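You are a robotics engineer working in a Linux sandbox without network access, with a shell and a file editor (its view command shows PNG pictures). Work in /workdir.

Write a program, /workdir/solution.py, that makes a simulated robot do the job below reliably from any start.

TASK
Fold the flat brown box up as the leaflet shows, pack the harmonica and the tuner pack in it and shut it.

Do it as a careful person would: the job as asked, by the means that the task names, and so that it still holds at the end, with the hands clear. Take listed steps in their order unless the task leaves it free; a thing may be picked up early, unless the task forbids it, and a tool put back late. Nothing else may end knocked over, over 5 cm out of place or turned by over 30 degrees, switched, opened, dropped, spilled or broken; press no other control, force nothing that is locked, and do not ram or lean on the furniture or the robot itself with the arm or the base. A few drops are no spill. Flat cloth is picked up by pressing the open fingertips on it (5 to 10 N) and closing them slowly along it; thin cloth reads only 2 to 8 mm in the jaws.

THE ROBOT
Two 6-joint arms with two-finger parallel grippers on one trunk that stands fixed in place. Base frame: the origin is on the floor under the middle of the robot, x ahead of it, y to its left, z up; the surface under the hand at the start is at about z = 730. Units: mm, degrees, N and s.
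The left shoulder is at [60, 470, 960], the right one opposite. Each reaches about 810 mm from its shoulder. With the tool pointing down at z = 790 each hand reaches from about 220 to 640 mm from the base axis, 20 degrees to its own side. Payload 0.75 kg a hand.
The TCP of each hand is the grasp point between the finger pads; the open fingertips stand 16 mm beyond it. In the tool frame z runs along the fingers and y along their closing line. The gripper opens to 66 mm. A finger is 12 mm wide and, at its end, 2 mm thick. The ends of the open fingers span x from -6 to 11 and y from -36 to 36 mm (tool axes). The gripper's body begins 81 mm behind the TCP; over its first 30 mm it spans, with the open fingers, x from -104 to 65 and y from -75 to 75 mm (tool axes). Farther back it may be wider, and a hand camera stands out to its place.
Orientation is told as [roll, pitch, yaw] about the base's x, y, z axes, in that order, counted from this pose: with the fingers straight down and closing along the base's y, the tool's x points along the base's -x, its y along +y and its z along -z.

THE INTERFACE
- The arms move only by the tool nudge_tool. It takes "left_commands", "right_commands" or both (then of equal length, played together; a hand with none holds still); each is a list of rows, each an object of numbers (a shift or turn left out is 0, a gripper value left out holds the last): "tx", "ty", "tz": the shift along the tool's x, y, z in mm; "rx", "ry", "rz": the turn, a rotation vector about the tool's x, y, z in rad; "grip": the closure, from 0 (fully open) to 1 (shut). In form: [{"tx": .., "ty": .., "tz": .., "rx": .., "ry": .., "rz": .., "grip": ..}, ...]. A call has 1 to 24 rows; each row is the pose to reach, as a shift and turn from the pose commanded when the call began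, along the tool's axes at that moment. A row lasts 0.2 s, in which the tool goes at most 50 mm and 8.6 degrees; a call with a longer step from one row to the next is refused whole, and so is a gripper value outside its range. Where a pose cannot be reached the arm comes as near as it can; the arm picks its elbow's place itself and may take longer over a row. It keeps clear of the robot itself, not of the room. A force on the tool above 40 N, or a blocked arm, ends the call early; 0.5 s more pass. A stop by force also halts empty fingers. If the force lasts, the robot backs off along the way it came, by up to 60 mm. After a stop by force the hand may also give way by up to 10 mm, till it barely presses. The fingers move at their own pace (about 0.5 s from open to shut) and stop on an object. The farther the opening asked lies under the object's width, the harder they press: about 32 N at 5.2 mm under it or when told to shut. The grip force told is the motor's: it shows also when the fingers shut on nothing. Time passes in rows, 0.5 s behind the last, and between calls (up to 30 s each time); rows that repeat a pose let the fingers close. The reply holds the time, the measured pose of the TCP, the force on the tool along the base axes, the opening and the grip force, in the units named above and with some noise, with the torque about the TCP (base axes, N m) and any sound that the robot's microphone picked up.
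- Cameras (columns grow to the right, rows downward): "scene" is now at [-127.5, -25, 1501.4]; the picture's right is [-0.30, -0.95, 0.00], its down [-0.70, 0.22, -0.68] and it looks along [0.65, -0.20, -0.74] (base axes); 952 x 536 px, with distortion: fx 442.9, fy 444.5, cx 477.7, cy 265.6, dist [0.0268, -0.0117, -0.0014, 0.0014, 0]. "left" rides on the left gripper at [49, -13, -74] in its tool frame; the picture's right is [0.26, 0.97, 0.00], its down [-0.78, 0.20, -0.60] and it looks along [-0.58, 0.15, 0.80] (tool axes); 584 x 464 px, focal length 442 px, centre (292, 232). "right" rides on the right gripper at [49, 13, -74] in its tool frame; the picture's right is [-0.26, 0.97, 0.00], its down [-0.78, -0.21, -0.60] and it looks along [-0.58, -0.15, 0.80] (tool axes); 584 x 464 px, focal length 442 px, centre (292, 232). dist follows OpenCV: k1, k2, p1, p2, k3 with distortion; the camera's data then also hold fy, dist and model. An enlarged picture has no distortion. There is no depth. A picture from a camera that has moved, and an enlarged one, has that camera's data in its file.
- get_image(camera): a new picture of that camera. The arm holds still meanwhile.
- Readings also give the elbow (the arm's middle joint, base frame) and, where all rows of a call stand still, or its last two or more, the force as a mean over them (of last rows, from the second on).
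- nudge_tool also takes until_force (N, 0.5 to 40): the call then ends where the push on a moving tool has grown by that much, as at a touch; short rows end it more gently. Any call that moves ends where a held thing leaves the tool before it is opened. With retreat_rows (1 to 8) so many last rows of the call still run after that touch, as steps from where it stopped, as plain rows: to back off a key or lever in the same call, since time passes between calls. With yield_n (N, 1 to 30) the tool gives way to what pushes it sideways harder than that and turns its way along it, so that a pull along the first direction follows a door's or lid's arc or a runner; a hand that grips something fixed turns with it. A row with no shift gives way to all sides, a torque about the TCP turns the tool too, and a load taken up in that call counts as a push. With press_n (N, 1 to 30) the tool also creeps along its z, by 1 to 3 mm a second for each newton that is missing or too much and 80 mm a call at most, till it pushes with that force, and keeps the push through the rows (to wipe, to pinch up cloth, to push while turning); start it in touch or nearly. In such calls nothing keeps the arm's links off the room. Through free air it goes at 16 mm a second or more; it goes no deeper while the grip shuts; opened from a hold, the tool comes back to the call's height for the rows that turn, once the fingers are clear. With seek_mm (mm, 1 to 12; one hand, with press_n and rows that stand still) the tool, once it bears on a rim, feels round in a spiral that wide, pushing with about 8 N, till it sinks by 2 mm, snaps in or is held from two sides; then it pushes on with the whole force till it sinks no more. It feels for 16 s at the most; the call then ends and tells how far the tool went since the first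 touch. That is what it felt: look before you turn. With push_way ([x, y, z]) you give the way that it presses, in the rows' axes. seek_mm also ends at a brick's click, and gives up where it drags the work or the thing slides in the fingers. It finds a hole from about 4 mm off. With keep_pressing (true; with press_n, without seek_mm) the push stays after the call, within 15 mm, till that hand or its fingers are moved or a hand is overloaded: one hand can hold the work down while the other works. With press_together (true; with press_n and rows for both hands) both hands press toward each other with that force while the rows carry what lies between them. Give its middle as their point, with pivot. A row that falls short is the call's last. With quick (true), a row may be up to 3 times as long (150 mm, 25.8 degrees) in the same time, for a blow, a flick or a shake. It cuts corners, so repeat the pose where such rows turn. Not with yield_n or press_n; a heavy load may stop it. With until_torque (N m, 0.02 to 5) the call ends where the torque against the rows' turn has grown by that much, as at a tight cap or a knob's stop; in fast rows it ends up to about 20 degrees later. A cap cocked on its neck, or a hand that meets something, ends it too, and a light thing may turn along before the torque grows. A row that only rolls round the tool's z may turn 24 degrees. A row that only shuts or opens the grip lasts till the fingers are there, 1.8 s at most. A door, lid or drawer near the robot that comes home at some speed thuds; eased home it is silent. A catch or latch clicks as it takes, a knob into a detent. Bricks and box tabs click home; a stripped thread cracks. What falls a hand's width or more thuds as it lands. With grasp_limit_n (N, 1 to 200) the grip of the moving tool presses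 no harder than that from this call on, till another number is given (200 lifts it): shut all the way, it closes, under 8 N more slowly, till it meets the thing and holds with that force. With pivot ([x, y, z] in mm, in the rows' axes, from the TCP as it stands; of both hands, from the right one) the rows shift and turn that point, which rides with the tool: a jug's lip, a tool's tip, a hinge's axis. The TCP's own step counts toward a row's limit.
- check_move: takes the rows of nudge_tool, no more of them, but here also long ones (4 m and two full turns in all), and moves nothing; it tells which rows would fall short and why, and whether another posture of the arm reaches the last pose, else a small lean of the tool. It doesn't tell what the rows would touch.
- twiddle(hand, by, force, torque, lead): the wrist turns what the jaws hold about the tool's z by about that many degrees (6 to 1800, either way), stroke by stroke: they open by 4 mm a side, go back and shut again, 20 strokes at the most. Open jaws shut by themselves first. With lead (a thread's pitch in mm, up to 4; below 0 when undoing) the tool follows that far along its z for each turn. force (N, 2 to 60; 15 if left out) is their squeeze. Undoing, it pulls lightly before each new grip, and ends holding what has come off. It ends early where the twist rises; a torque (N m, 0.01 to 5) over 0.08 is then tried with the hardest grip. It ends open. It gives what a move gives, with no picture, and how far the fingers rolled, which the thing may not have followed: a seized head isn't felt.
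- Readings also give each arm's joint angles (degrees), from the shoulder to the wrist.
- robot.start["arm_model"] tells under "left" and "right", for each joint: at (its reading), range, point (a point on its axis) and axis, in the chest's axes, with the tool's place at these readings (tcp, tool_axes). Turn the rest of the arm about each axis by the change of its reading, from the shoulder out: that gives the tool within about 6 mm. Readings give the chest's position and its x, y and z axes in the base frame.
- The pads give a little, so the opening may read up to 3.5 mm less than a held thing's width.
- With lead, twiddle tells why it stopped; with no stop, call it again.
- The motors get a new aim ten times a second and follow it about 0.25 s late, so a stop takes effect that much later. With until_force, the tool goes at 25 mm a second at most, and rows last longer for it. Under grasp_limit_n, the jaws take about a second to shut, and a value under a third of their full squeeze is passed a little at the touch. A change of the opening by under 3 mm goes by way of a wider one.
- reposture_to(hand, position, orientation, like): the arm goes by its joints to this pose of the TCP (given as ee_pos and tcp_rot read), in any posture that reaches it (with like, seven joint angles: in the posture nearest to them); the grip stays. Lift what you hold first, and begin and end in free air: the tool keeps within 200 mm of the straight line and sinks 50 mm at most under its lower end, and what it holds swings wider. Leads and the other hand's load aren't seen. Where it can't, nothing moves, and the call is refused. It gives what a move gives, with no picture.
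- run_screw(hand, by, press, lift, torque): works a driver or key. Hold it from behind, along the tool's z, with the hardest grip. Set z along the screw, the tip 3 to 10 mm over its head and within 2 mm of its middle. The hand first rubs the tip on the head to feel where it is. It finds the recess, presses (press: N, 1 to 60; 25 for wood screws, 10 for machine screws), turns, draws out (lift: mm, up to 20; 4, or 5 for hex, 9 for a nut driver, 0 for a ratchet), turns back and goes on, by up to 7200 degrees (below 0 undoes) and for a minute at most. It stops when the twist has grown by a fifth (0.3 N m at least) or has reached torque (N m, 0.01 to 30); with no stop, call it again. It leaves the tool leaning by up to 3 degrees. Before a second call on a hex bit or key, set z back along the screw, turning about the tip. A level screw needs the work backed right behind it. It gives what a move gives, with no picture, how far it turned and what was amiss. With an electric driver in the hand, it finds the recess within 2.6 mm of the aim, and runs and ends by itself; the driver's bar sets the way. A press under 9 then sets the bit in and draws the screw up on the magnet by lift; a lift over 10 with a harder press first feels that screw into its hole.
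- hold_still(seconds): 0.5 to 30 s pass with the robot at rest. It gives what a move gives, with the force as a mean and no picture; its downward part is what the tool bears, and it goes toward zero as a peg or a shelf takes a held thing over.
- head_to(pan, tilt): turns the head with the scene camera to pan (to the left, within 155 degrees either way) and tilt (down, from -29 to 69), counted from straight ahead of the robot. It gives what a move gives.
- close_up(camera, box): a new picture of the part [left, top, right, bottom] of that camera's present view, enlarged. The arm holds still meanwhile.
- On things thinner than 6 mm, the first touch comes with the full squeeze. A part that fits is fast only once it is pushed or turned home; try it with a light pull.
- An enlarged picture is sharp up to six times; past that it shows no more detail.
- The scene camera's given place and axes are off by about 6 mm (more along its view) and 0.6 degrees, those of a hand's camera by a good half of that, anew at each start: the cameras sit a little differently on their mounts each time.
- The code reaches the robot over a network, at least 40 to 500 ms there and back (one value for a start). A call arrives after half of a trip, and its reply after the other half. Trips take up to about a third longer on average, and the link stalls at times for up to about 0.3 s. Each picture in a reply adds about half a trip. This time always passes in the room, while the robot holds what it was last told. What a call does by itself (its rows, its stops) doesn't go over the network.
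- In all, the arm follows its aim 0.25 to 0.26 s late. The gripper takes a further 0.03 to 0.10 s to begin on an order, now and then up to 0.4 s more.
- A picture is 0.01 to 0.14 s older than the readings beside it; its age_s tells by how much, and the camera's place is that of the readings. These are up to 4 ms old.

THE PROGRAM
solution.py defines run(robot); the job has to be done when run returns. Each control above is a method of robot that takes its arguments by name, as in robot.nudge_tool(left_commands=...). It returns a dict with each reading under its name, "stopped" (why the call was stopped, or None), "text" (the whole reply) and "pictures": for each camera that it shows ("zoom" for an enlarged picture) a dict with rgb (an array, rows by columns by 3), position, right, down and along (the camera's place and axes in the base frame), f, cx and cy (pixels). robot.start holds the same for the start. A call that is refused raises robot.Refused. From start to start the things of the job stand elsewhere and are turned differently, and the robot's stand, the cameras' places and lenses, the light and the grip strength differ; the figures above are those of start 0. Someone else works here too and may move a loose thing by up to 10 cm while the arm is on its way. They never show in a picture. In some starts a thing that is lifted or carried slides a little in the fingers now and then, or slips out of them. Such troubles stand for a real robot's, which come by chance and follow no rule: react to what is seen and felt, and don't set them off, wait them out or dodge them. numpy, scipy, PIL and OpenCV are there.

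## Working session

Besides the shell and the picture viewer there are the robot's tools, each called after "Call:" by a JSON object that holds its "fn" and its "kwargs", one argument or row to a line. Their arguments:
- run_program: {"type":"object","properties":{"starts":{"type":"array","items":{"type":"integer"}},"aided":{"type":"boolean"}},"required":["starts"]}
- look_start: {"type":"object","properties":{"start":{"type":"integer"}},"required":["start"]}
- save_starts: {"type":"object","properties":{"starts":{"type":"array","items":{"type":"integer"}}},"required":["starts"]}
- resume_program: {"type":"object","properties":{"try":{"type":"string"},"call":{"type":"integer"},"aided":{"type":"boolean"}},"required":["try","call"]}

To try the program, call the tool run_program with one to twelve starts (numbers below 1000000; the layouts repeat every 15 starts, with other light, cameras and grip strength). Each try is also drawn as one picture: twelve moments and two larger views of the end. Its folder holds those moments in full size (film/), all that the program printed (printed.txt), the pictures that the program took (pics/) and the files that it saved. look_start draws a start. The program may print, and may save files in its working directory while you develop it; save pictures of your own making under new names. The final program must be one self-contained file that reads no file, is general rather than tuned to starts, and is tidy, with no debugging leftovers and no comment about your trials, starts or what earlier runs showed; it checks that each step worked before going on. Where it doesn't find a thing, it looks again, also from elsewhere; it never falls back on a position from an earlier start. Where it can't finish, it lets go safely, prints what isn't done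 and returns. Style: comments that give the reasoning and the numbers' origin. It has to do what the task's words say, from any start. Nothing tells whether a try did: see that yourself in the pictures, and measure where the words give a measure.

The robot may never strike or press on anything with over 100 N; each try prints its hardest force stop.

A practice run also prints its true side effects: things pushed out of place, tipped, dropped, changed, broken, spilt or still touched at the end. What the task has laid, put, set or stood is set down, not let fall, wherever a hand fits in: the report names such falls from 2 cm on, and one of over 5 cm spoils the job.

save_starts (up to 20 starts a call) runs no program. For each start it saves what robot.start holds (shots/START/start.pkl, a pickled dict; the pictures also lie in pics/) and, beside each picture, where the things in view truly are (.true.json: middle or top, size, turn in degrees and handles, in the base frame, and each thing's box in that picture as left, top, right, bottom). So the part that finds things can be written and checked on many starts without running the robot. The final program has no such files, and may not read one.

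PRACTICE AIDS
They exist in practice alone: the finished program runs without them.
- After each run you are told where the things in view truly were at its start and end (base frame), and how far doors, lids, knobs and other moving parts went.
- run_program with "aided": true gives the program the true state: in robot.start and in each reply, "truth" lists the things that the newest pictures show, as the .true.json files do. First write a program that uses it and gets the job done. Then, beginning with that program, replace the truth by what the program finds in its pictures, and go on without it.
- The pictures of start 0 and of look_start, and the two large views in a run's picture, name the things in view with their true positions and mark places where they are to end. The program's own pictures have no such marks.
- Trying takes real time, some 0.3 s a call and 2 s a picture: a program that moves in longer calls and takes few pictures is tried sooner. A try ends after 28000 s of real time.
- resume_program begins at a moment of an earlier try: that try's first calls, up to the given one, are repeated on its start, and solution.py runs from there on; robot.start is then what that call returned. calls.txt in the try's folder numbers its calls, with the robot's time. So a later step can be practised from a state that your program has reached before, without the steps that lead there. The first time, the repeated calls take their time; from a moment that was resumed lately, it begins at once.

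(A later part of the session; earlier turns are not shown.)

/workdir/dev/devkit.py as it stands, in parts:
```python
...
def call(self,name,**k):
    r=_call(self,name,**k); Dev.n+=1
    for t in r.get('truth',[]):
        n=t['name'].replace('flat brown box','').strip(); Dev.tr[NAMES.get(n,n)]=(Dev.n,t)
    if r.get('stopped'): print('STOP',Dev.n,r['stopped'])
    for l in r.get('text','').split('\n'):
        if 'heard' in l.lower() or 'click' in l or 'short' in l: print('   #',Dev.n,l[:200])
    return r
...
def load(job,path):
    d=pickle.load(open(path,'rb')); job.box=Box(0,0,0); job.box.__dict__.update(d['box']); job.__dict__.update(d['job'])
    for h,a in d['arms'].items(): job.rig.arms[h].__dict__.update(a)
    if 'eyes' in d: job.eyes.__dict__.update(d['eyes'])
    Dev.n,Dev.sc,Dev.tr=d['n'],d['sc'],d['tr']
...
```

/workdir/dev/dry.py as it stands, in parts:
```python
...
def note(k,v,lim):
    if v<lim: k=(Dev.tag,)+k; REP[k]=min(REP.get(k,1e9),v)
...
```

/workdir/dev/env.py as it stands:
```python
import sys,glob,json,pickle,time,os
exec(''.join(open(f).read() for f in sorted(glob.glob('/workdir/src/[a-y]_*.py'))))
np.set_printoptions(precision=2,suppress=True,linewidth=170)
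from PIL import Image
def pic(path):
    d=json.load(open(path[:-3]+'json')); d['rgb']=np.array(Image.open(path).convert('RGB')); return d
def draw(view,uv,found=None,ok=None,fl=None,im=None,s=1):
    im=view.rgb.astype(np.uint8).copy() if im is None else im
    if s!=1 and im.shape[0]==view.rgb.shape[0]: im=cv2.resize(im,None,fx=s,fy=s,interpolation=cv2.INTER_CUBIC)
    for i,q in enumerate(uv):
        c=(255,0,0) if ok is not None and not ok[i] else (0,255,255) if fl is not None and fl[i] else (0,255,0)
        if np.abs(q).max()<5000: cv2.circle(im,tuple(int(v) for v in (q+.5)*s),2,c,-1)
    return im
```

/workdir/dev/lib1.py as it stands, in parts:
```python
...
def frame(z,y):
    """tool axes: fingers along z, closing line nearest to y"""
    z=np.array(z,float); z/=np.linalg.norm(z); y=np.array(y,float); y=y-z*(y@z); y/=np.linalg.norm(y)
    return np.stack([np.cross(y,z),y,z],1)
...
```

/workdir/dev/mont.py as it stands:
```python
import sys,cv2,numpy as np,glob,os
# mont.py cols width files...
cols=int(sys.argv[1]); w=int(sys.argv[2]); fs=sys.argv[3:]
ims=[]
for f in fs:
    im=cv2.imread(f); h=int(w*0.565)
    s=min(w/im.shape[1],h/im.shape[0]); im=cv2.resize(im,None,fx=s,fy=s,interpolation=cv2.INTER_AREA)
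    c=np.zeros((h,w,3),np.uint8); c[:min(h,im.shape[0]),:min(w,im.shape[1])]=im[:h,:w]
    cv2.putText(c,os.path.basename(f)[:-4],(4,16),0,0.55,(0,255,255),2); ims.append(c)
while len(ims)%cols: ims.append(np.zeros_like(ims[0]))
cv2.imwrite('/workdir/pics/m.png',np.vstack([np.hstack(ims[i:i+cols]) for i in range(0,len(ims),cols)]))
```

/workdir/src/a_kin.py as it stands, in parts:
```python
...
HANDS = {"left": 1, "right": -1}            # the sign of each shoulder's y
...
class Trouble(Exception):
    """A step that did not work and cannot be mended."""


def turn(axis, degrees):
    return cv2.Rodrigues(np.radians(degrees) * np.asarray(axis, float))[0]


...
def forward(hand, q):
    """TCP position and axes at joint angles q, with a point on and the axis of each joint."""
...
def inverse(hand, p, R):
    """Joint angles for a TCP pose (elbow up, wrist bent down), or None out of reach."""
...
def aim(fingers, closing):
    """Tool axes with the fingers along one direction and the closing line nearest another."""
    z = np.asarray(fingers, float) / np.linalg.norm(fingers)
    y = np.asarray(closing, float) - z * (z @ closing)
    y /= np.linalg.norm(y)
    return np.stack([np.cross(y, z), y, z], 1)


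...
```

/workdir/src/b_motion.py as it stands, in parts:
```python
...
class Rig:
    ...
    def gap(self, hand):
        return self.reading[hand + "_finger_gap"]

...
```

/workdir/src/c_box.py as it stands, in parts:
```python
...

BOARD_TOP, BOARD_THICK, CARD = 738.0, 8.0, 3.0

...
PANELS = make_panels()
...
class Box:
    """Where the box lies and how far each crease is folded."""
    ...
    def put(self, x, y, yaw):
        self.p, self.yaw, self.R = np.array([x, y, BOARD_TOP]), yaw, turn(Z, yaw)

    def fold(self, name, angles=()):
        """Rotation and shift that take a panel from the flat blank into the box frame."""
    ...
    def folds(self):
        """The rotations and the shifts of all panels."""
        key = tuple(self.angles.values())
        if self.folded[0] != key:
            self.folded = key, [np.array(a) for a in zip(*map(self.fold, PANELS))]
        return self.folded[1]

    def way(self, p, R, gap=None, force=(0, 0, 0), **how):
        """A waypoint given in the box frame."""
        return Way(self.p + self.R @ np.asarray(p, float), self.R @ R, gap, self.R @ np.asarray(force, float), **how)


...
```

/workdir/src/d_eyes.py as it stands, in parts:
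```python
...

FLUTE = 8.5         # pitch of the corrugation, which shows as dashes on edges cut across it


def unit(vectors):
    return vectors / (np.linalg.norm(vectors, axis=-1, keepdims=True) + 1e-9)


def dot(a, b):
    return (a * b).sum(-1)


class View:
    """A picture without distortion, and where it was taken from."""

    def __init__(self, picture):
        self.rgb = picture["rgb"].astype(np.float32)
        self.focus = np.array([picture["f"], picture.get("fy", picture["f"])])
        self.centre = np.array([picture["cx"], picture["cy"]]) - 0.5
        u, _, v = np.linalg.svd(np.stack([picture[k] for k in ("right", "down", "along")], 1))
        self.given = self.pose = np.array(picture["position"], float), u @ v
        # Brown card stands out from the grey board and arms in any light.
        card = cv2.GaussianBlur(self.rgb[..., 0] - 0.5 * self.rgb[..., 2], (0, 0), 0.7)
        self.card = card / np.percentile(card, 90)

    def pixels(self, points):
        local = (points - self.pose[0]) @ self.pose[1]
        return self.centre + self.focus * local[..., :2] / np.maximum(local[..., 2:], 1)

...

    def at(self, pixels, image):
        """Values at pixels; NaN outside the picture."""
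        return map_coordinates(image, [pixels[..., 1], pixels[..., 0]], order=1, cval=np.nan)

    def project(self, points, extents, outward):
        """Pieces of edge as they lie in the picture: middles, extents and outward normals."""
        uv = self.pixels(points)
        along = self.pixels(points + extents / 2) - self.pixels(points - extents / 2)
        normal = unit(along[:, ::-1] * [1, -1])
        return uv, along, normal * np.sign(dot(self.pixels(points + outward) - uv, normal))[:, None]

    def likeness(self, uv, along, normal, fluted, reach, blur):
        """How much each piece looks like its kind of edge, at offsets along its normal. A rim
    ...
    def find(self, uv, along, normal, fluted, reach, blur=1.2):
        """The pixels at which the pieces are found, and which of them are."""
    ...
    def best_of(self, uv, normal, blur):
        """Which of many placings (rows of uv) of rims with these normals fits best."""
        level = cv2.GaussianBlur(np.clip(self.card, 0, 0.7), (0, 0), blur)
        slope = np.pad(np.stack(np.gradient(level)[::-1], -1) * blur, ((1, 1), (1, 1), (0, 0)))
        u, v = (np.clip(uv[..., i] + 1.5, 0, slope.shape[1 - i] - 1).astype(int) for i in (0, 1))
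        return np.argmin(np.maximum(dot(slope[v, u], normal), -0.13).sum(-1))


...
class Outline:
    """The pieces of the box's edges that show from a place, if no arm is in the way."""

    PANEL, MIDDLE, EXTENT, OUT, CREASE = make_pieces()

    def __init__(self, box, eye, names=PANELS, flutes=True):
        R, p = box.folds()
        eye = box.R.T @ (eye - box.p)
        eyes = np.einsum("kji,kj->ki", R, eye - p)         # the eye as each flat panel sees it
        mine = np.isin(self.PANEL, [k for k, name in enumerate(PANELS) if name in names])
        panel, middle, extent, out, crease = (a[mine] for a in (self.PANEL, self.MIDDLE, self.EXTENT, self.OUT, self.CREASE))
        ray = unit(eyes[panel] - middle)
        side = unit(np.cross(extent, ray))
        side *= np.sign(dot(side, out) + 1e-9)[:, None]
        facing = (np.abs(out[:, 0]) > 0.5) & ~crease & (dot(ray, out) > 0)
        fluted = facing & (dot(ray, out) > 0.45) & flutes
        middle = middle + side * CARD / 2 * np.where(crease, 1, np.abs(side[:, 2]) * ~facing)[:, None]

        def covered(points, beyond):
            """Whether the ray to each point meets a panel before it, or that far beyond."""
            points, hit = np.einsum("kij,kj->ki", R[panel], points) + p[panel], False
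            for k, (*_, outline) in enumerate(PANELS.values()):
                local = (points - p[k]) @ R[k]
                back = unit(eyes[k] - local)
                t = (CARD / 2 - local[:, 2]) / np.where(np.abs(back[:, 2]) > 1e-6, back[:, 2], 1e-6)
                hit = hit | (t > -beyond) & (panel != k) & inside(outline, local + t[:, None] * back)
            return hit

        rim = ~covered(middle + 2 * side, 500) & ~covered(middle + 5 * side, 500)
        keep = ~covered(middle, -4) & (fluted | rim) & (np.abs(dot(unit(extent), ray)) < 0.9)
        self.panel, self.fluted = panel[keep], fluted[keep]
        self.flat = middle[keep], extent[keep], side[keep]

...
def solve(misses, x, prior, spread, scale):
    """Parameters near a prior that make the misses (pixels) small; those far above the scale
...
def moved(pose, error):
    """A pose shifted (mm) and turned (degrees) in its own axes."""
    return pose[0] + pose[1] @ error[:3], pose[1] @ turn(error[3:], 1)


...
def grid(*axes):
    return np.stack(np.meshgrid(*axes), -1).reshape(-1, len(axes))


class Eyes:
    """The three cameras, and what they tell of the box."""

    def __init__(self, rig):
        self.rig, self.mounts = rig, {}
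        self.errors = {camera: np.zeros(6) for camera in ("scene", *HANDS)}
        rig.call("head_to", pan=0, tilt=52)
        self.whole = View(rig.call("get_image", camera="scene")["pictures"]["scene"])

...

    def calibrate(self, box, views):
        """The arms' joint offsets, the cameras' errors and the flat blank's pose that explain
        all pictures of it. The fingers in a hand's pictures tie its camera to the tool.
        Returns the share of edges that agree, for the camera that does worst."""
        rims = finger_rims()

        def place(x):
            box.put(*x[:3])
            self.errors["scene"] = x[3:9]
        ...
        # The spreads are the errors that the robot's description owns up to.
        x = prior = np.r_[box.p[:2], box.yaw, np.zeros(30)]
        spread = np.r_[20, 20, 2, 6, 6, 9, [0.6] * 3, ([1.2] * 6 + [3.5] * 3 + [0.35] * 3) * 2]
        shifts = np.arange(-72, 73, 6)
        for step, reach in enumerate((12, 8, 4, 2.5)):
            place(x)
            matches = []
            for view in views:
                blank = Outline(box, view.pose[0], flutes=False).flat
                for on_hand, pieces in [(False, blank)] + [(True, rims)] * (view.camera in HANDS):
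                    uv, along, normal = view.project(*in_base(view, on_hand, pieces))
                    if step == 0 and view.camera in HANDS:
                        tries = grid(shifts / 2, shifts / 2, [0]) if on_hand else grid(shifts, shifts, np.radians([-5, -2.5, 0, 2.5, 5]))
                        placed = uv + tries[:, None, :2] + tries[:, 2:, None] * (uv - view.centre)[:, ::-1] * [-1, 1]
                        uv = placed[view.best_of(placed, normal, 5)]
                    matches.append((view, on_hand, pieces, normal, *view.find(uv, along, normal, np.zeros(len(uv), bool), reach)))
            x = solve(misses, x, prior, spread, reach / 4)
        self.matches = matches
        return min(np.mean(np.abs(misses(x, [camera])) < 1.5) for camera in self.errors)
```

```bash
cd /workdir && ls runs/036_start0 runs/036_start0/pics | head -50; ls runs/033_start0/pics | wc -l; ls shots/0 shots/0/pics; cat shots/0/pics/000_scene.true.json | head -c 1500; ls runs/03[0-5]*/*.pkl runs/02*/*.pkl
```

```text
runs/036_start0:
calls.txt
film
film.png
pics
printed.txt
solution.py
state_half.pkl
state_over.pkl

runs/036_start0/pics:
211_zoom.json
211_zoom.png
212_zoom.json
212_zoom.png
215_zoom.json
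215_zoom.png
217_zoom.json
217_zoom.png
219_zoom.json
219_zoom.png
220_zoom.json
220_zoom.png
223_zoom.json
223_zoom.png
225_zoom.json
225_zoom.png
227_zoom.json
227_zoom.png
229_zoom.json
229_zoom.png
231_zoom.json
231_zoom.png
233_zoom.json
233_zoom.png
235_zoom.json
235_zoom.png
237_zoom.json
237_zoom.png
241_zoom.json
241_zoom.png
243_zoom.json
243_zoom.png
72
shots/0:
pics
start.pkl

shots/0/pics:
000_left.json
000_left.png
000_left.true.json
000_right.json
000_right.png
000_right.true.json
000_scene.json
000_scene.png
000_scene.true.json
{"time_s": 0.0, "things": [{"name": "flat brown box", "centre": [451.0, -34.0, 739.0], "size": [173.0, 163.0, 3.0], "yaw": -180.0, "tilt": 0, "foot_top_z": [738.0, 741.0], "box": [362, 279, 455, 364]}, {"name": "harmonica", "centre": [517.0, 221.0, 748.0], "size": [102.0, 27.0, 20.0], "yaw": 159.0, "tilt": 0, "foot_top_z": [738.0, 758.0], "box": [262, 300, 294, 344]}, {"name": "flat brown box inside", "top": [451.0, -36.0, 741.0], "size": [146.0, 126.0], "yaw": -180.0}, {"name": "tuner pack", "centre": [549.0, -430.0, 749.0], "size": [70.0, 48.0, 22.0], "yaw": 180.0, "tilt": 0, "foot_top_z": [738.0, 760.0], "box": [545, 230, 576, 260]}, {"name": "flat brown box right lid wing", "centre": [350.0, -249.0, 739.0], "handles": [[333.0, -262.0, 739.0]], "moves": "turns", "axis": [0.0, 1.0, 0.0], "pivot": [370.0, -246.0, 739.0], "now": 0.0, "shut_open": [90.0, 0.0], "box": [482, 316, 546, 345]}, {"name": "flat brown box right back ear", "centre": [339.0, -142.0, 739.0], "handles": [[343.0, -165.0, 739.0]], "moves": "turns", "axis": [-1.0, 0.0, 0.0], "pivot": [338.0, -113.0, 739.0], "now": 0.0, "shut_open": [90.0, 0.0], "box": [453, 336, 487, 364]}, {"name": "flat brown box lid", "centre": [452.0, -245.0, 739.0], "moves": "turns", "axis":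 [-1.0, 0.0, 0.0], "pivot": [452.0, -168.0, 739.0], "now": 0.0, "shut_open": [90.0, 0.0], "box": [458, 261, 548, 334]}, {"name": "flat brown box back wall", "centre": [452.0, -142.0, 739.0], "moves": "turns", "axis": [-1.0, 0.0, 0.0], "pivot": [452.0runs/020_start0/state_side1.pkl
runs/020_start0/state_slid.pkl
runs/022_start0/state_a.pkl
runs/022_start0/state_pressed.pkl
runs/023_start0/state_creased.pkl
runs/023_start0/state_fears.pkl
runs/023_start0/state_front.pkl
runs/023_start0/state_frontup.pkl
runs/023_start0/state_sides.pkl
runs/023_start0/state_slid.pkl
runs/023_start0/state_top.pkl
runs/024_start0/state_fears.pkl
runs/024_start0/state_front.pkl
runs/024_start0/state_frontup.pkl
runs/024_start0/state_sides.pkl
runs/024_start0/state_top.pkl
runs/024_start0/state_under.pkl
runs/025_start0/state_sides.pkl
runs/026_start0/state_fears.pkl
runs/026_start0/state_front.pkl
runs/026_start0/state_frontup.pkl
runs/026_start0/state_top.pkl
runs/026_start0/state_under.pkl
runs/027_start0/state_front.pkl
runs/027_start0/state_top.pkl
runs/028_start0/state_front.pkl
runs/028_start0/state_top.pkl
runs/029_start0/state_fears.pkl
runs/029_start0/state_top.pkl
runs/029_start0/state_under.pkl
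runs/031_start0/state_back.pkl
runs/031_start0/state_bears.pkl
runs/031_start0/state_fears.pkl
runs/031_start0/state_flap.pkl
runs/031_start0/state_front.pkl
runs/031_start0/state_top.pkl
runs/031_start0/state_under.pkl
runs/031_start0/state_under_back.pkl
runs/031_start0/state_wing-1.pkl
runs/031_start0/state_wing1.pkl
runs/032_start0/state_back.pkl
runs/032_start0/state_bears.pkl
runs/032_start0/state_flap.pkl
runs/032_start0/state_front.pkl
runs/032_start0/state_rolled.pkl
runs/032_start0/state_under_back.pkl
runs/032_start0/state_wing-1.pkl
runs/032_start0/state_wing1.pkl
runs/033_start0/state_back.pkl
runs/033_start0/state_bears.pkl
runs/033_start0/state_flap.pkl
runs/033_start0/state_front.pkl
runs/033_start0/state_under_back.pkl
runs/033_start0/state_wing-1.pkl
runs/033_start0/state_wing1.pkl
runs/034_start0/state_flap.pkl
runs/034_start0/state_pressed.pkl
runs/035_start0/state_back.pkl
runs/035_start0/state_flap.pkl
runs/035_start0/state_packed.pkl
runs/035_start0/state_pressed.pkl
runs/035_start0/state_stands.pkl
runs/035_start0/state_under_back.pkl
```

View /workdir/shots/5/pics/000_scene.png

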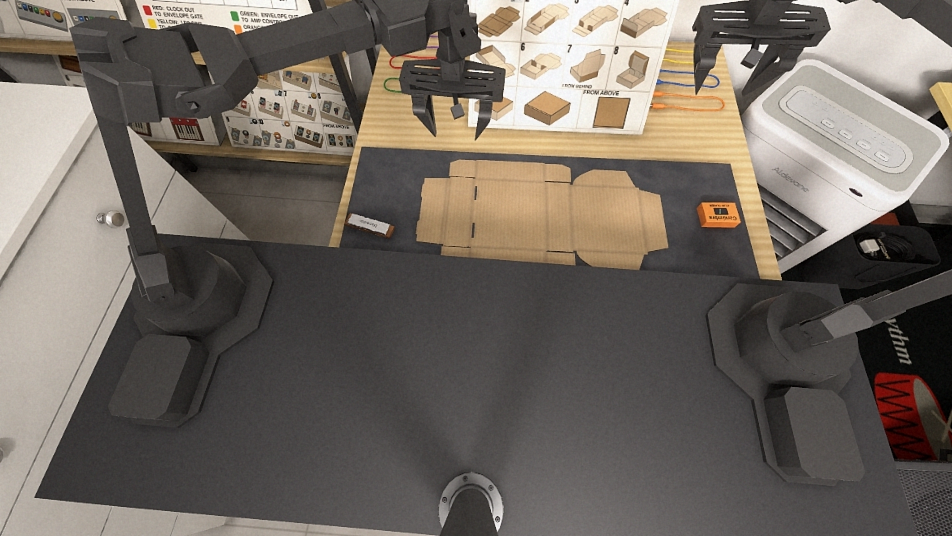

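```bash
cd /workdir && cat > dev/crop.py <<'E'
exec(open('/workdir/dev/env.py').read())
ims=[]
for k in range(15):
    p=pic(f'/workdir/shots/{k}/pics/000_scene.png'); v=View(p)
    T={t['name']:t for t in json.load(open(f'/workdir/shots/{k}/pics/000_scene.true.json'))['things']}
    c=np.array(T['black work board']['centre'],float)
    g=grid(np.arange(-500,500,2.),np.arange(-230,230,2.)); P=c+np.c_[-g[:,1],-g[:,0],np.full(len(g),4)]
    uv=v.pixels(P).reshape(230,500,2).astype(np.float32)
    ims.append(cv2.remap(p['rgb'],uv[...,0],uv[...,1],cv2.INTER_LINEAR)[...,::-1])
cv2.imwrite('/workdir/pics/m.png',np.vstack([np.hstack(ims[i:i+3]) for i in range(0,15,3)]))
E
python3 dev/crop.py
```

```text
(no output)
```

View /workdir/pics/m.png

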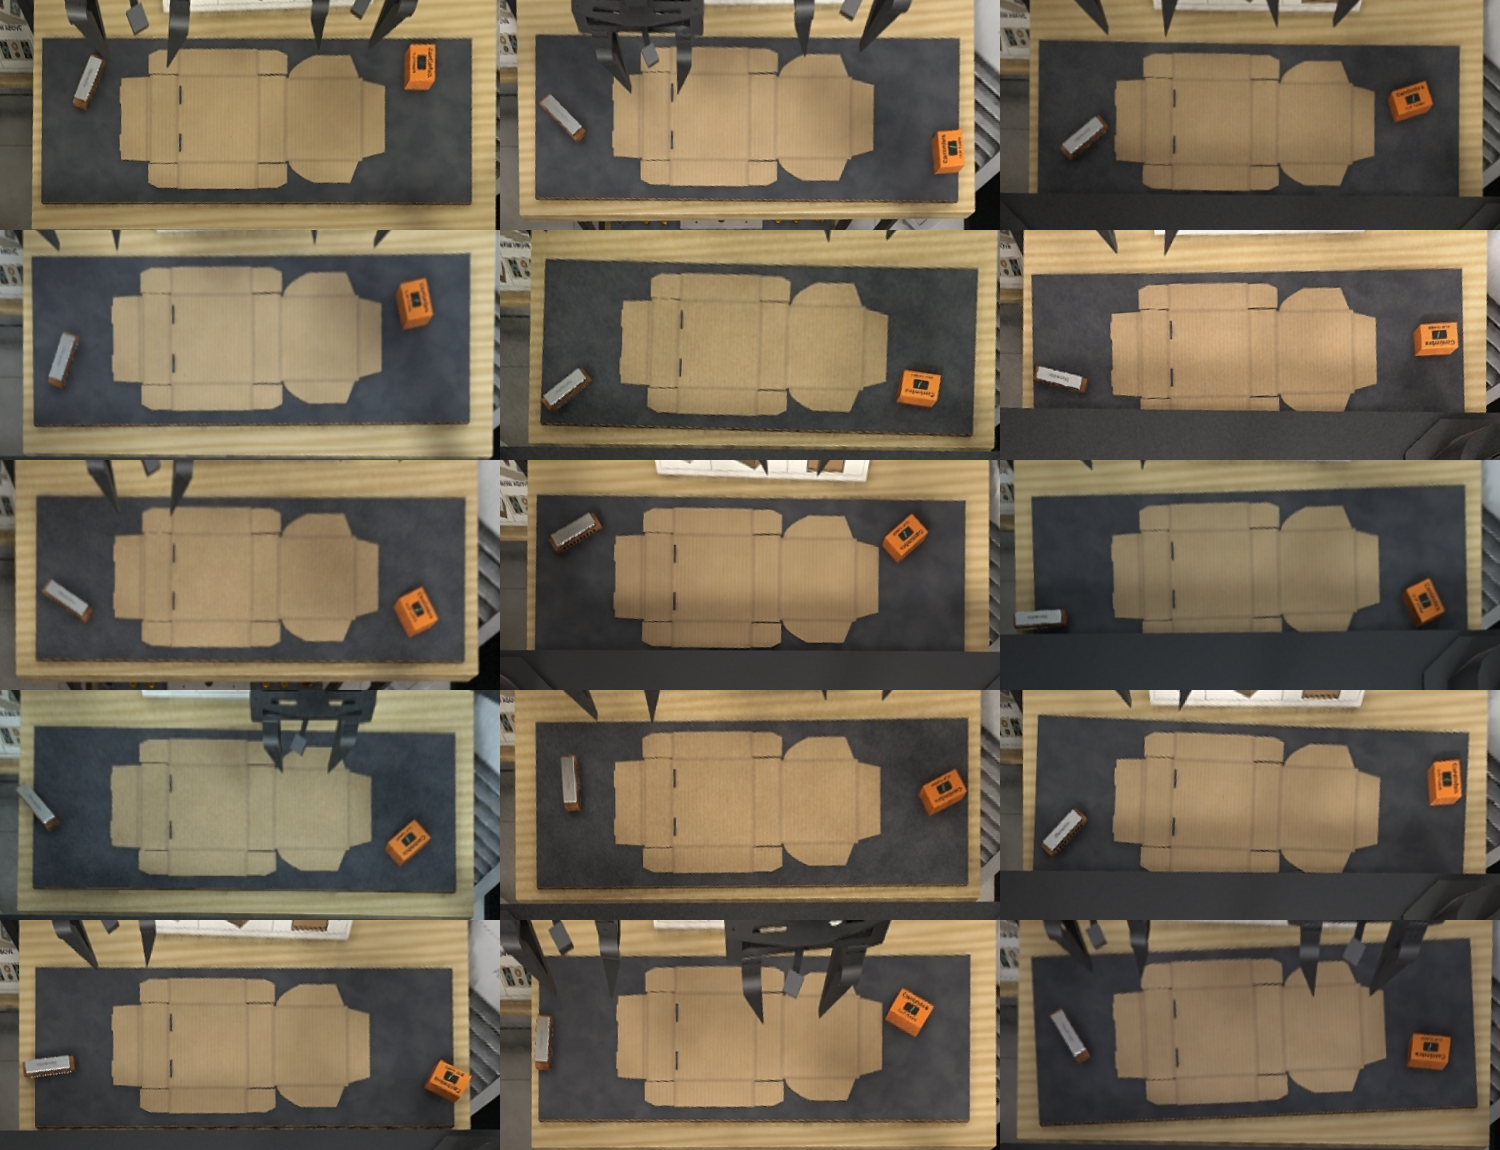

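```bash
cd /workdir && cp -r src src_old && python3 - <<'E'
import re
s=open('src/d_eyes.py').read()

s=s.replace('''class View:
    """A picture without distortion, and where it was taken from."""

    def __init__(self, picture):
        self.rgb = picture["rgb"].astype(np.float32)
''','''def bulk(hand, q, gap):
    """Balls (x, y, z, radius) that together hold an arm."""
    p, R, joints, _ = forward(hand, q)
    tool = np.array([(2, w * (gap / 2 + 0.25 * d), 16 - d, 7 + 0.3 * d) for w in (1, -1) for d in range(0, 80, 10)]
                    + [(0, y, -70, 27) for y in range(-60, 61, 30)] + [(0, 0, z, 42) for z in (-110, -150, -190)]
                    + [(54, -13 * HANDS[hand], -68, 24), (-82, 0, -98, 38), (-42, 0, -100, 26)])
    links = np.concatenate([np.linspace(joints[1], joints[2], 8), np.linspace(joints[2], joints[4], 8)])
    return np.r_[np.c_[p + tool[:, :3] @ R.T, tool[:, 3]], np.c_[links, np.full(len(links), 40)]]


class View:
    """A picture without distortion, and where it was taken from."""

    def __init__(self, camera, picture, arms):
        self.camera, self.arms = camera, arms
        self.rgb = picture["rgb"].astype(np.float32)
''')
s=s.replace('''    def at(self, pixels, image):''','''    def shows(self, points):
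        """Which points are in the picture, with neither an arm nor their plate before them."""
        eye, uv = self.pose[0], self.pixels(points)
        rays, balls = points - eye, self.arms[:, :3] - eye
        along = np.minimum(unit(rays) @ balls.T, np.linalg.norm(rays, axis=1)[:, None])
        hidden = (dot(balls, balls) - along * (2 * unit(rays) @ balls.T - along) < self.arms[:, 3] ** 2) & (along > 45)
        plate = eye[0] + rays[:, 0] * (PLATE[1] - eye[2]) / rays[:, 2] < PLATE[0] + 4
        return ~hidden.any(1) & ~plate & ((uv > 3) & (uv < np.array(self.card.shape[::-1]) - 4)).all(1)

    def at(self, pixels, image):''')
s=s.replace('''FLUTE = 8.5         # pitch of the corrugation, which shows as dashes on edges cut across it
''','''FLUTE = 8.5         # pitch of the corrugation, which shows as dashes on edges cut across it
PLATE = 180, 830    # x and z of the front edge of the plate that the arms stand on
# Place and axes of each hand's camera in the tool frame.
MOUNTS = {"left": (np.array([48.6, -12.7, -74.5]), aim([-0.577, 0.153, 0.802], [-0.776, 0.205, -0.597])),
          "right": (np.array([48.5, 12.8, -73.8]), aim([-0.577, -0.153, 0.802], [-0.776, -0.205, -0.597]))}
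''')
s=s.replace('''    """The pieces of the box's edges that show from a place, if no arm is in the way."""''','''    """The pieces of the box's edges that a view shows."""''')
s=s.replace('''    def __init__(self, box, eye, names=PANELS, flutes=True):
        R, p = box.folds()
        eye = box.R.T @ (eye - box.p)
''','''    def __init__(self, box, view, names=PANELS, flutes=True, whole=False):
        R, p = box.folds()
        eye = box.R.T @ (view.pose[0] - box.p)
''')
s=s.replace('''        self.panel, self.fluted = panel[keep], fluted[keep]
''','''        if not whole:
            keep &= view.shows(box.p + (np.einsum("kij,kj->ki", R[panel], middle) + p[panel]) @ box.R.T)
        self.panel, self.fluted = panel[keep], fluted[keep]
''')
i=s.index('class Eyes:'); j=s.index('    def calibrate(')
s=s[:i]+'''def family(name):
    """A panel and all that hang on it."""
    return [name] + [n for child in PANELS if PANELS[child][0] == name for n in family(child)]


def best_placing(view, pieces, about, tries):
    """Of many shifts and turns (x, y, degrees) of rims, the one that fits best."""
    points, normal = pieces[0], view.project(*pieces)[2]
    arm, angle = (points - about) * [1, 1, 0], np.radians(tries[:, 2:])[..., None]
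    placed = points + arm * (np.cos(angle) - 1) + np.cross(Z, arm) * np.sin(angle) + (tries * [1, 1, 0])[:, None]
    return tries[view.best_of(view.pixels(placed), normal, 5 * view.scale(about))]


def search(view, box, shift, spin_by):
    """Put the box where its rims fit best, within a shift (mm) and a turn (degrees)."""
    pieces, steps = [a[::2] for a in Outline(box, view, flutes=False, whole=True).pieces(box)], np.arange(-shift, shift + 1, 8.0)
    dx, dy, by = best_placing(view, pieces, box.p, grid(steps, steps, np.arange(-spin_by, spin_by + 1, 3.0)))
    box.put(box.p[0] + dx, box.p[1] + dy, box.yaw + by)


def fit(view, box, names=PANELS, free=()):
    """Refine the box's pose and the angles of the free creases on the edges of the named
    panels. Returns how many pieces of edge bear that out, and how many ought to."""
    def place(x):
        box.put(*x[:3])
        box.angles.update(zip(free, x[3:]))

    def misses(x):
        place(x)
        return dot(view.pixels(outline.pieces(box)[0]) - found, normal)[seen]

    x = prior = np.array([*box.p[:2], box.yaw, *(box.angles[name] for name in free)])
    spread, scale = np.r_[5, 5, 2.5, [4] * len(free)], view.scale(box.p)
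    for reach in (9, 5, 2.5, 2):
        outline = Outline(box, view, names)
        uv, along, normal = view.project(*outline.pieces(box))
        found, seen = view.find(uv, along, normal, outline.fluted, reach * scale, 0.8 * scale)
        x = solve(misses, x, prior, spread, reach * scale / 4)
        place(x)
    return int((np.abs(misses(x)) < 0.9 * scale).sum()), len(seen)


def scan(view, box, name, low, high):
    """Set a crease to the angle that its panels' edges bear out best: those that are found
    count for an angle, those that are missing against it."""
    names, scale = family(name), view.scale(box.p)
    lever = max(max(np.array(PANELS[n][3]) @ PANELS[name][1][:2]) for n in names) - PANELS[name][2]

    def support(angle):
        box.angles[name] = angle
        outline = Outline(box, view, names)
        value = view.likeness(*view.project(*outline.pieces(box)), outline.fluted, 2 * scale, 0.8 * scale)[1]
        return (np.clip(value.max(1), 0, 0.6) - 0.25).sum()

    box.angles[name] = max(np.arange(low, high, np.degrees(3 / lever)), key=support)


def find_board(view, box):
    """The board's middle line near the box, from its far edge: a rim of the light table."""
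    def edge(x):
        R = turn(Z, x[1])
        along = np.arange(-440, 290, 12.0)[:, None] * R[:, 1]
        return box.p + (x[0] + BOARD_WIDTH / 2) * R[:, 0] + along, 0 * along + 12 * R[:, 1], 0 * along - R[:, 0]

    x = best_placing(view, edge([0, 0]), box.p, grid(np.arange(-110, 111, 4.0), [0], np.arange(-8, 8.1, 1)))[::2]
    for reach in (8, 3):
        uv, along, normal = view.project(*edge(x))
        found, seen = view.find(uv, along, normal, np.zeros(len(uv), bool), reach * view.scale(box.p))
        x = solve(lambda x: dot(view.pixels(edge(x)[0]) - found, normal)[seen], x, x, np.array([20, 5]), reach / 4)
    return Box(*(box.p + x[0] * turn(Z, x[1])[:, 0])[:2], x[1]) if seen.sum() > 20 else None


class Eyes:
    """The three cameras and their errors."""

    def __init__(self, rig):
        self.rig = rig
        self.errors = {camera: np.zeros(6) for camera in ("scene", *HANDS)}
        rig.call("head_to", pan=0, tilt=52)
        self.whole = self.view("scene", rig.call("get_image", camera="scene")["pictures"]["scene"])

    def view(self, camera, picture):
        rig = self.rig
        view = View(camera, picture, np.concatenate([bulk(hand, rig.joints(hand) + rig.arms[hand].offset, rig.gap(hand))
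                                                     for hand in HANDS]))
        if camera in HANDS:     # the camera's given place tells the joints' angles at that moment
            R = view.given[1] @ MOUNTS[camera][1].T
            view.joints = inverse(camera, view.given[0] - R @ MOUNTS[camera][0], R)
        return self.aimed(view)

    def aimed(self, view):
        """The view, with its pose set by the present calibration."""
        pose = view.given
        if view.camera in HANDS:
            view.tool = p, R = forward(view.camera, view.joints + self.rig.arms[view.camera].offset)[:2]
            pose = p + R @ MOUNTS[view.camera][0], R @ MOUNTS[view.camera][1]
        view.pose = moved(pose, self.errors[view.camera])
        return view

    def scene(self, points, margin):
        """An enlarged picture that shows the points and a margin (mm) round them."""
        uv = self.whole.pixels(np.concatenate([points + margin * (X + Y), points - margin * (X + Y)]))
        size = np.array(self.whole.card.shape[::-1])
        part = np.r_[np.clip(uv.min(0), 0, size - 40), np.clip(uv.max(0), 40, size)].astype(int).tolist()
        return self.view("scene", self.rig.call("close_up", camera="scene", box=part)["pictures"]["zoom"])

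    def hand(self, hand):
        return self.view(hand, self.rig.call("get_image", camera=hand)["pictures"][hand])

'''+s[j:]
s=s.replace("Outline(box, view.pose[0], flutes=False).flat","Outline(box, view, flutes=False, whole=view.camera in HANDS).flat")
s=s.replace("        self.matches = matches\n","        note(self, matches)\n")
open('src/d_eyes.py','w').write(s)

s=open('src/c_box.py').read()
s=s.replace("BOARD_TOP, BOARD_THICK, CARD = 738.0, 8.0, 3.0","BOARD_TOP, BOARD_WIDTH, CARD = 738.0, 330.0, 3.0")
s=s.replace('''    def way(self, p, R''','''    def corners(self, angles=()):
        """The corners of all panels in the base frame."""
        placed = [(np.array(PANELS[name][3]), *self.fold(name, angles)) for name in PANELS]
        return self.p + np.concatenate([outline @ R[:, :2].T + p for outline, R, p in placed]) @ self.R.T

    def way(self, p, R''')
open('src/c_box.py','w').write(s)

s=open('src/a_kin.py').read()
s=s.replace('''    """A step that did not work and cannot be mended."""
''','''    """A step cannot go on as planned."""
''')
open('src/a_kin.py','w').write(s)
E
grep -n "BOARD_THICK" src/*; ls runs/037_start5/pics | head -30; python3 dev/mont.py 2 760 $(ls runs/037_start5/pics/*zoom.png | head -2)
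```

```text
000_left.json
000_left.png
000_right.json
000_right.png
000_scene.json
000_scene.png
002_scene.json
002_scene.png
003_zoom.json
003_zoom.png
005_left.json
005_left.png
006_right.json
006_right.png
009_left.json
009_left.png
010_right.json
010_right.png
012_left.json
012_left.png
013_right.json
013_right.png
016_left.json
016_left.png
017_right.json
017_right.png
018_zoom.json
018_zoom.png
021_left.json
021_left.png
```

View /workdir/pics/m.png

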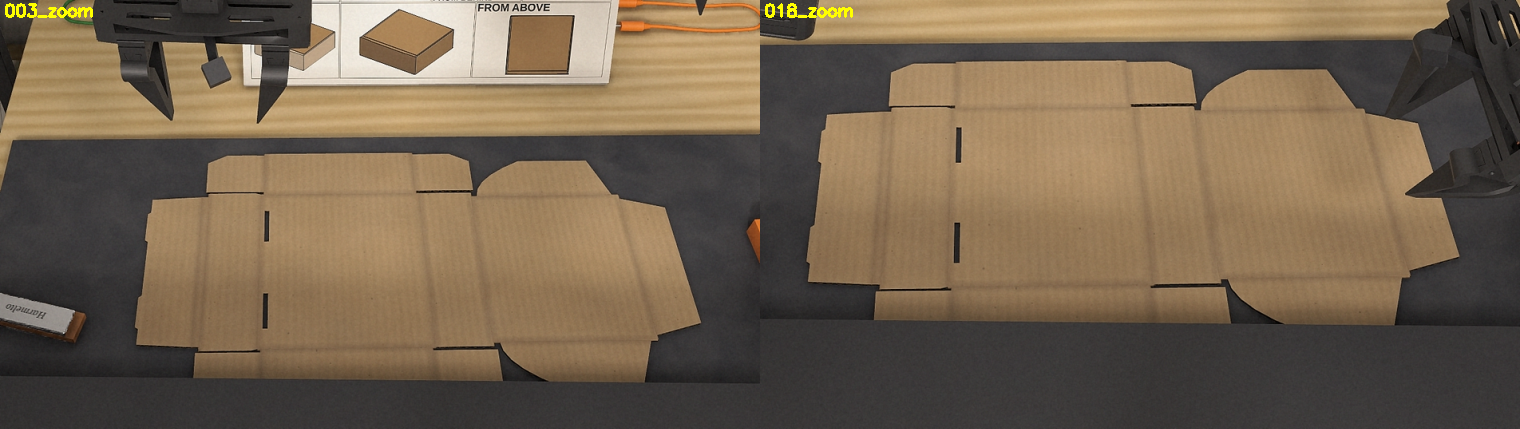

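```bash
cd /workdir && cat > dev/col.py <<'E'
exec(open('/workdir/dev/env.py').read())
np.set_printoptions(precision=2)
for k in range(15):
  for cam in ('scene','left','right'):
    p=pic(f'/workdir/shots/{k}/pics/000_{cam}.png'); v=View(cam,p,np.zeros((1,4)))
    T={t['name']:t for t in json.load(open(f'/workdir/shots/{k}/pics/000_{cam}.true.json'))['things']}
    def col(t,l,w,z):
        g=grid(np.linspace(-l,l,15),np.linspace(-w,w,7),[z]); P=np.array(t['centre'])+g@turn(Z,t['yaw']).T
        uv=v.pixels(P); c=np.stack([v.at(uv,v.rgb[...,i]) for i in range(3)],1); c=np.nanmedian(c,0)
        return '%3.0f %.2f %.2f'%(c[0],c[1]/c[0],c[2]/c[0])
    o=[]
    for n,a in(('flat brown box',(60,60,1)),('harmonica',(35,5,10)),('tuner pack',(32,21,11))):
        o.append(col(T[n],*a) if n in T else ' '*13)
    if cam=='scene': t=dict(T['flat brown box']); t['centre']=np.array(t['centre'])+[0,225,0]; o.append(col(t,100,10,0))
    if cam=='scene' or 'harmonica' in T or 'tuner pack' in T: print(k,cam[0],' | '.join(o))
E
python3 dev/col.py 2>/dev/null
```

```text
0 s 170 0.86 0.61 |  52 1.01 1.00 | 128 0.63 0.36 |  62 1.01 1.01
0 l 200 0.83 0.57 |  64 0.98 0.94 | nan nan nan
0 r 174 0.85 0.60 | nan nan nan |  42 0.95 0.81
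1 s 190 0.84 0.63 | 148 0.99 0.96 | 215 0.67 0.29 |  68 1.00 1.03
1 l 157 0.85 0.63 |  37 0.94 0.88 | nan nan nan
1 r  46 0.96 0.93 | nan nan nan |  55 1.02 0.92
2 s 153 0.83 0.60 |  90 0.98 0.94 |  57 0.90 0.72 |  52 0.98 0.97
2 l 172 0.80 0.55 | 108 0.93 0.84 | nan nan nan
2 r 154 0.81 0.59 | nan nan nan | 101 0.52 0.36
3 s 178 0.90 0.71 | 143 1.05 1.08 | 162 0.58 0.28 |  66 1.08 1.19
3 l 154 0.87 0.66 |  96 1.03 1.02 | nan nan nan
3 r 166 0.85 0.65 | nan nan nan |  32 0.93 0.88
4 s 174 0.86 0.61 | 138 1.00 0.94 | 165 0.60 0.30 |  63 1.02 1.01
4 l 158 0.86 0.62 | nan nan nan | nan nan nan
4 r 172 0.82 0.58 | nan nan nan | 185 0.60 0.25
5 s 199 0.82 0.61 |  59 0.94 0.92 |  96 0.75 0.70 |  73 0.96 0.99
5 l 177 0.78 0.56 | nan nan nan | nan nan nan
5 r nan nan nan | nan nan nan | 140 0.50 0.30
6 s 168 0.85 0.64 | 143 1.01 1.00 | 182 0.58 0.27 |  61 1.02 1.07
6 l 125 0.87 0.65 |  74 1.03 1.02 | nan nan nan
6 r 142 0.86 0.66 | nan nan nan | 131 0.56 0.31
7 s 170 0.83 0.59 | 104 0.94 0.86 | 150 0.58 0.28 |  55 0.97 0.96
7 l nan nan nan |  78 0.68 0.50 | nan nan nan
7 r 145 0.79 0.57 | nan nan nan |  95 0.51 0.35
8 s 142 0.89 0.68 | 111 1.06 1.07 | 127 0.61 0.29 |  48 1.08 1.16
8 l 159 0.85 0.62 | nan nan nan | nan nan nan
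8 r 135 0.84 0.61 | nan nan nan | 145 0.52 0.18
9 s 156 0.95 0.75 | 113 1.08 1.08 | 140 0.63 0.37 |  55 1.15 1.27
9 l 150 0.87 0.65 |  91 1.01 0.98 | nan nan nan
9 r  54 1.00 0.94 | nan nan nan | 175 0.57 0.25
10 s 180 0.82 0.57 | 127 0.94 0.85 | 156 0.51 0.21 |  63 0.97 0.96
10 l 168 0.77 0.52 |  42 0.85 0.73 | nan nan nan
10 r 172 0.79 0.56 | nan nan nan | 168 0.51 0.19
11 s 170 0.84 0.62 | 151 0.99 0.97 | 206 0.60 0.24 |  61 1.00 1.05
11 l 143 0.86 0.66 |  87 1.03 1.02 | nan nan nan
11 r 152 0.84 0.63 | nan nan nan | 125 0.51 0.35
12 s 168 0.85 0.64 |  51 1.02 1.05 | 153 0.79 0.47 |  62 1.02 1.06
12 l 144 0.86 0.63 |  41 1.00 1.03 | nan nan nan
12 r 154 0.83 0.61 | nan nan nan | nan nan nan
13 s 169 0.82 0.59 | 139 0.92 0.82 | 189 0.58 0.24 |  68 0.98 0.98
13 l  34 0.96 0.91 |  35 0.92 0.82 | nan nan nan
13 r  58 0.92 0.86 | nan nan nan |  43 0.91 0.84
14 s 143 0.84 0.65 | 124 0.98 0.98 | 127 0.54 0.28 |  50 1.01 1.10
14 l 174 0.84 0.63 |  43 0.92 0.85 | nan nan nan
14 r  38 1.04 1.00 | nan nan nan |  41 1.02 0.99
```

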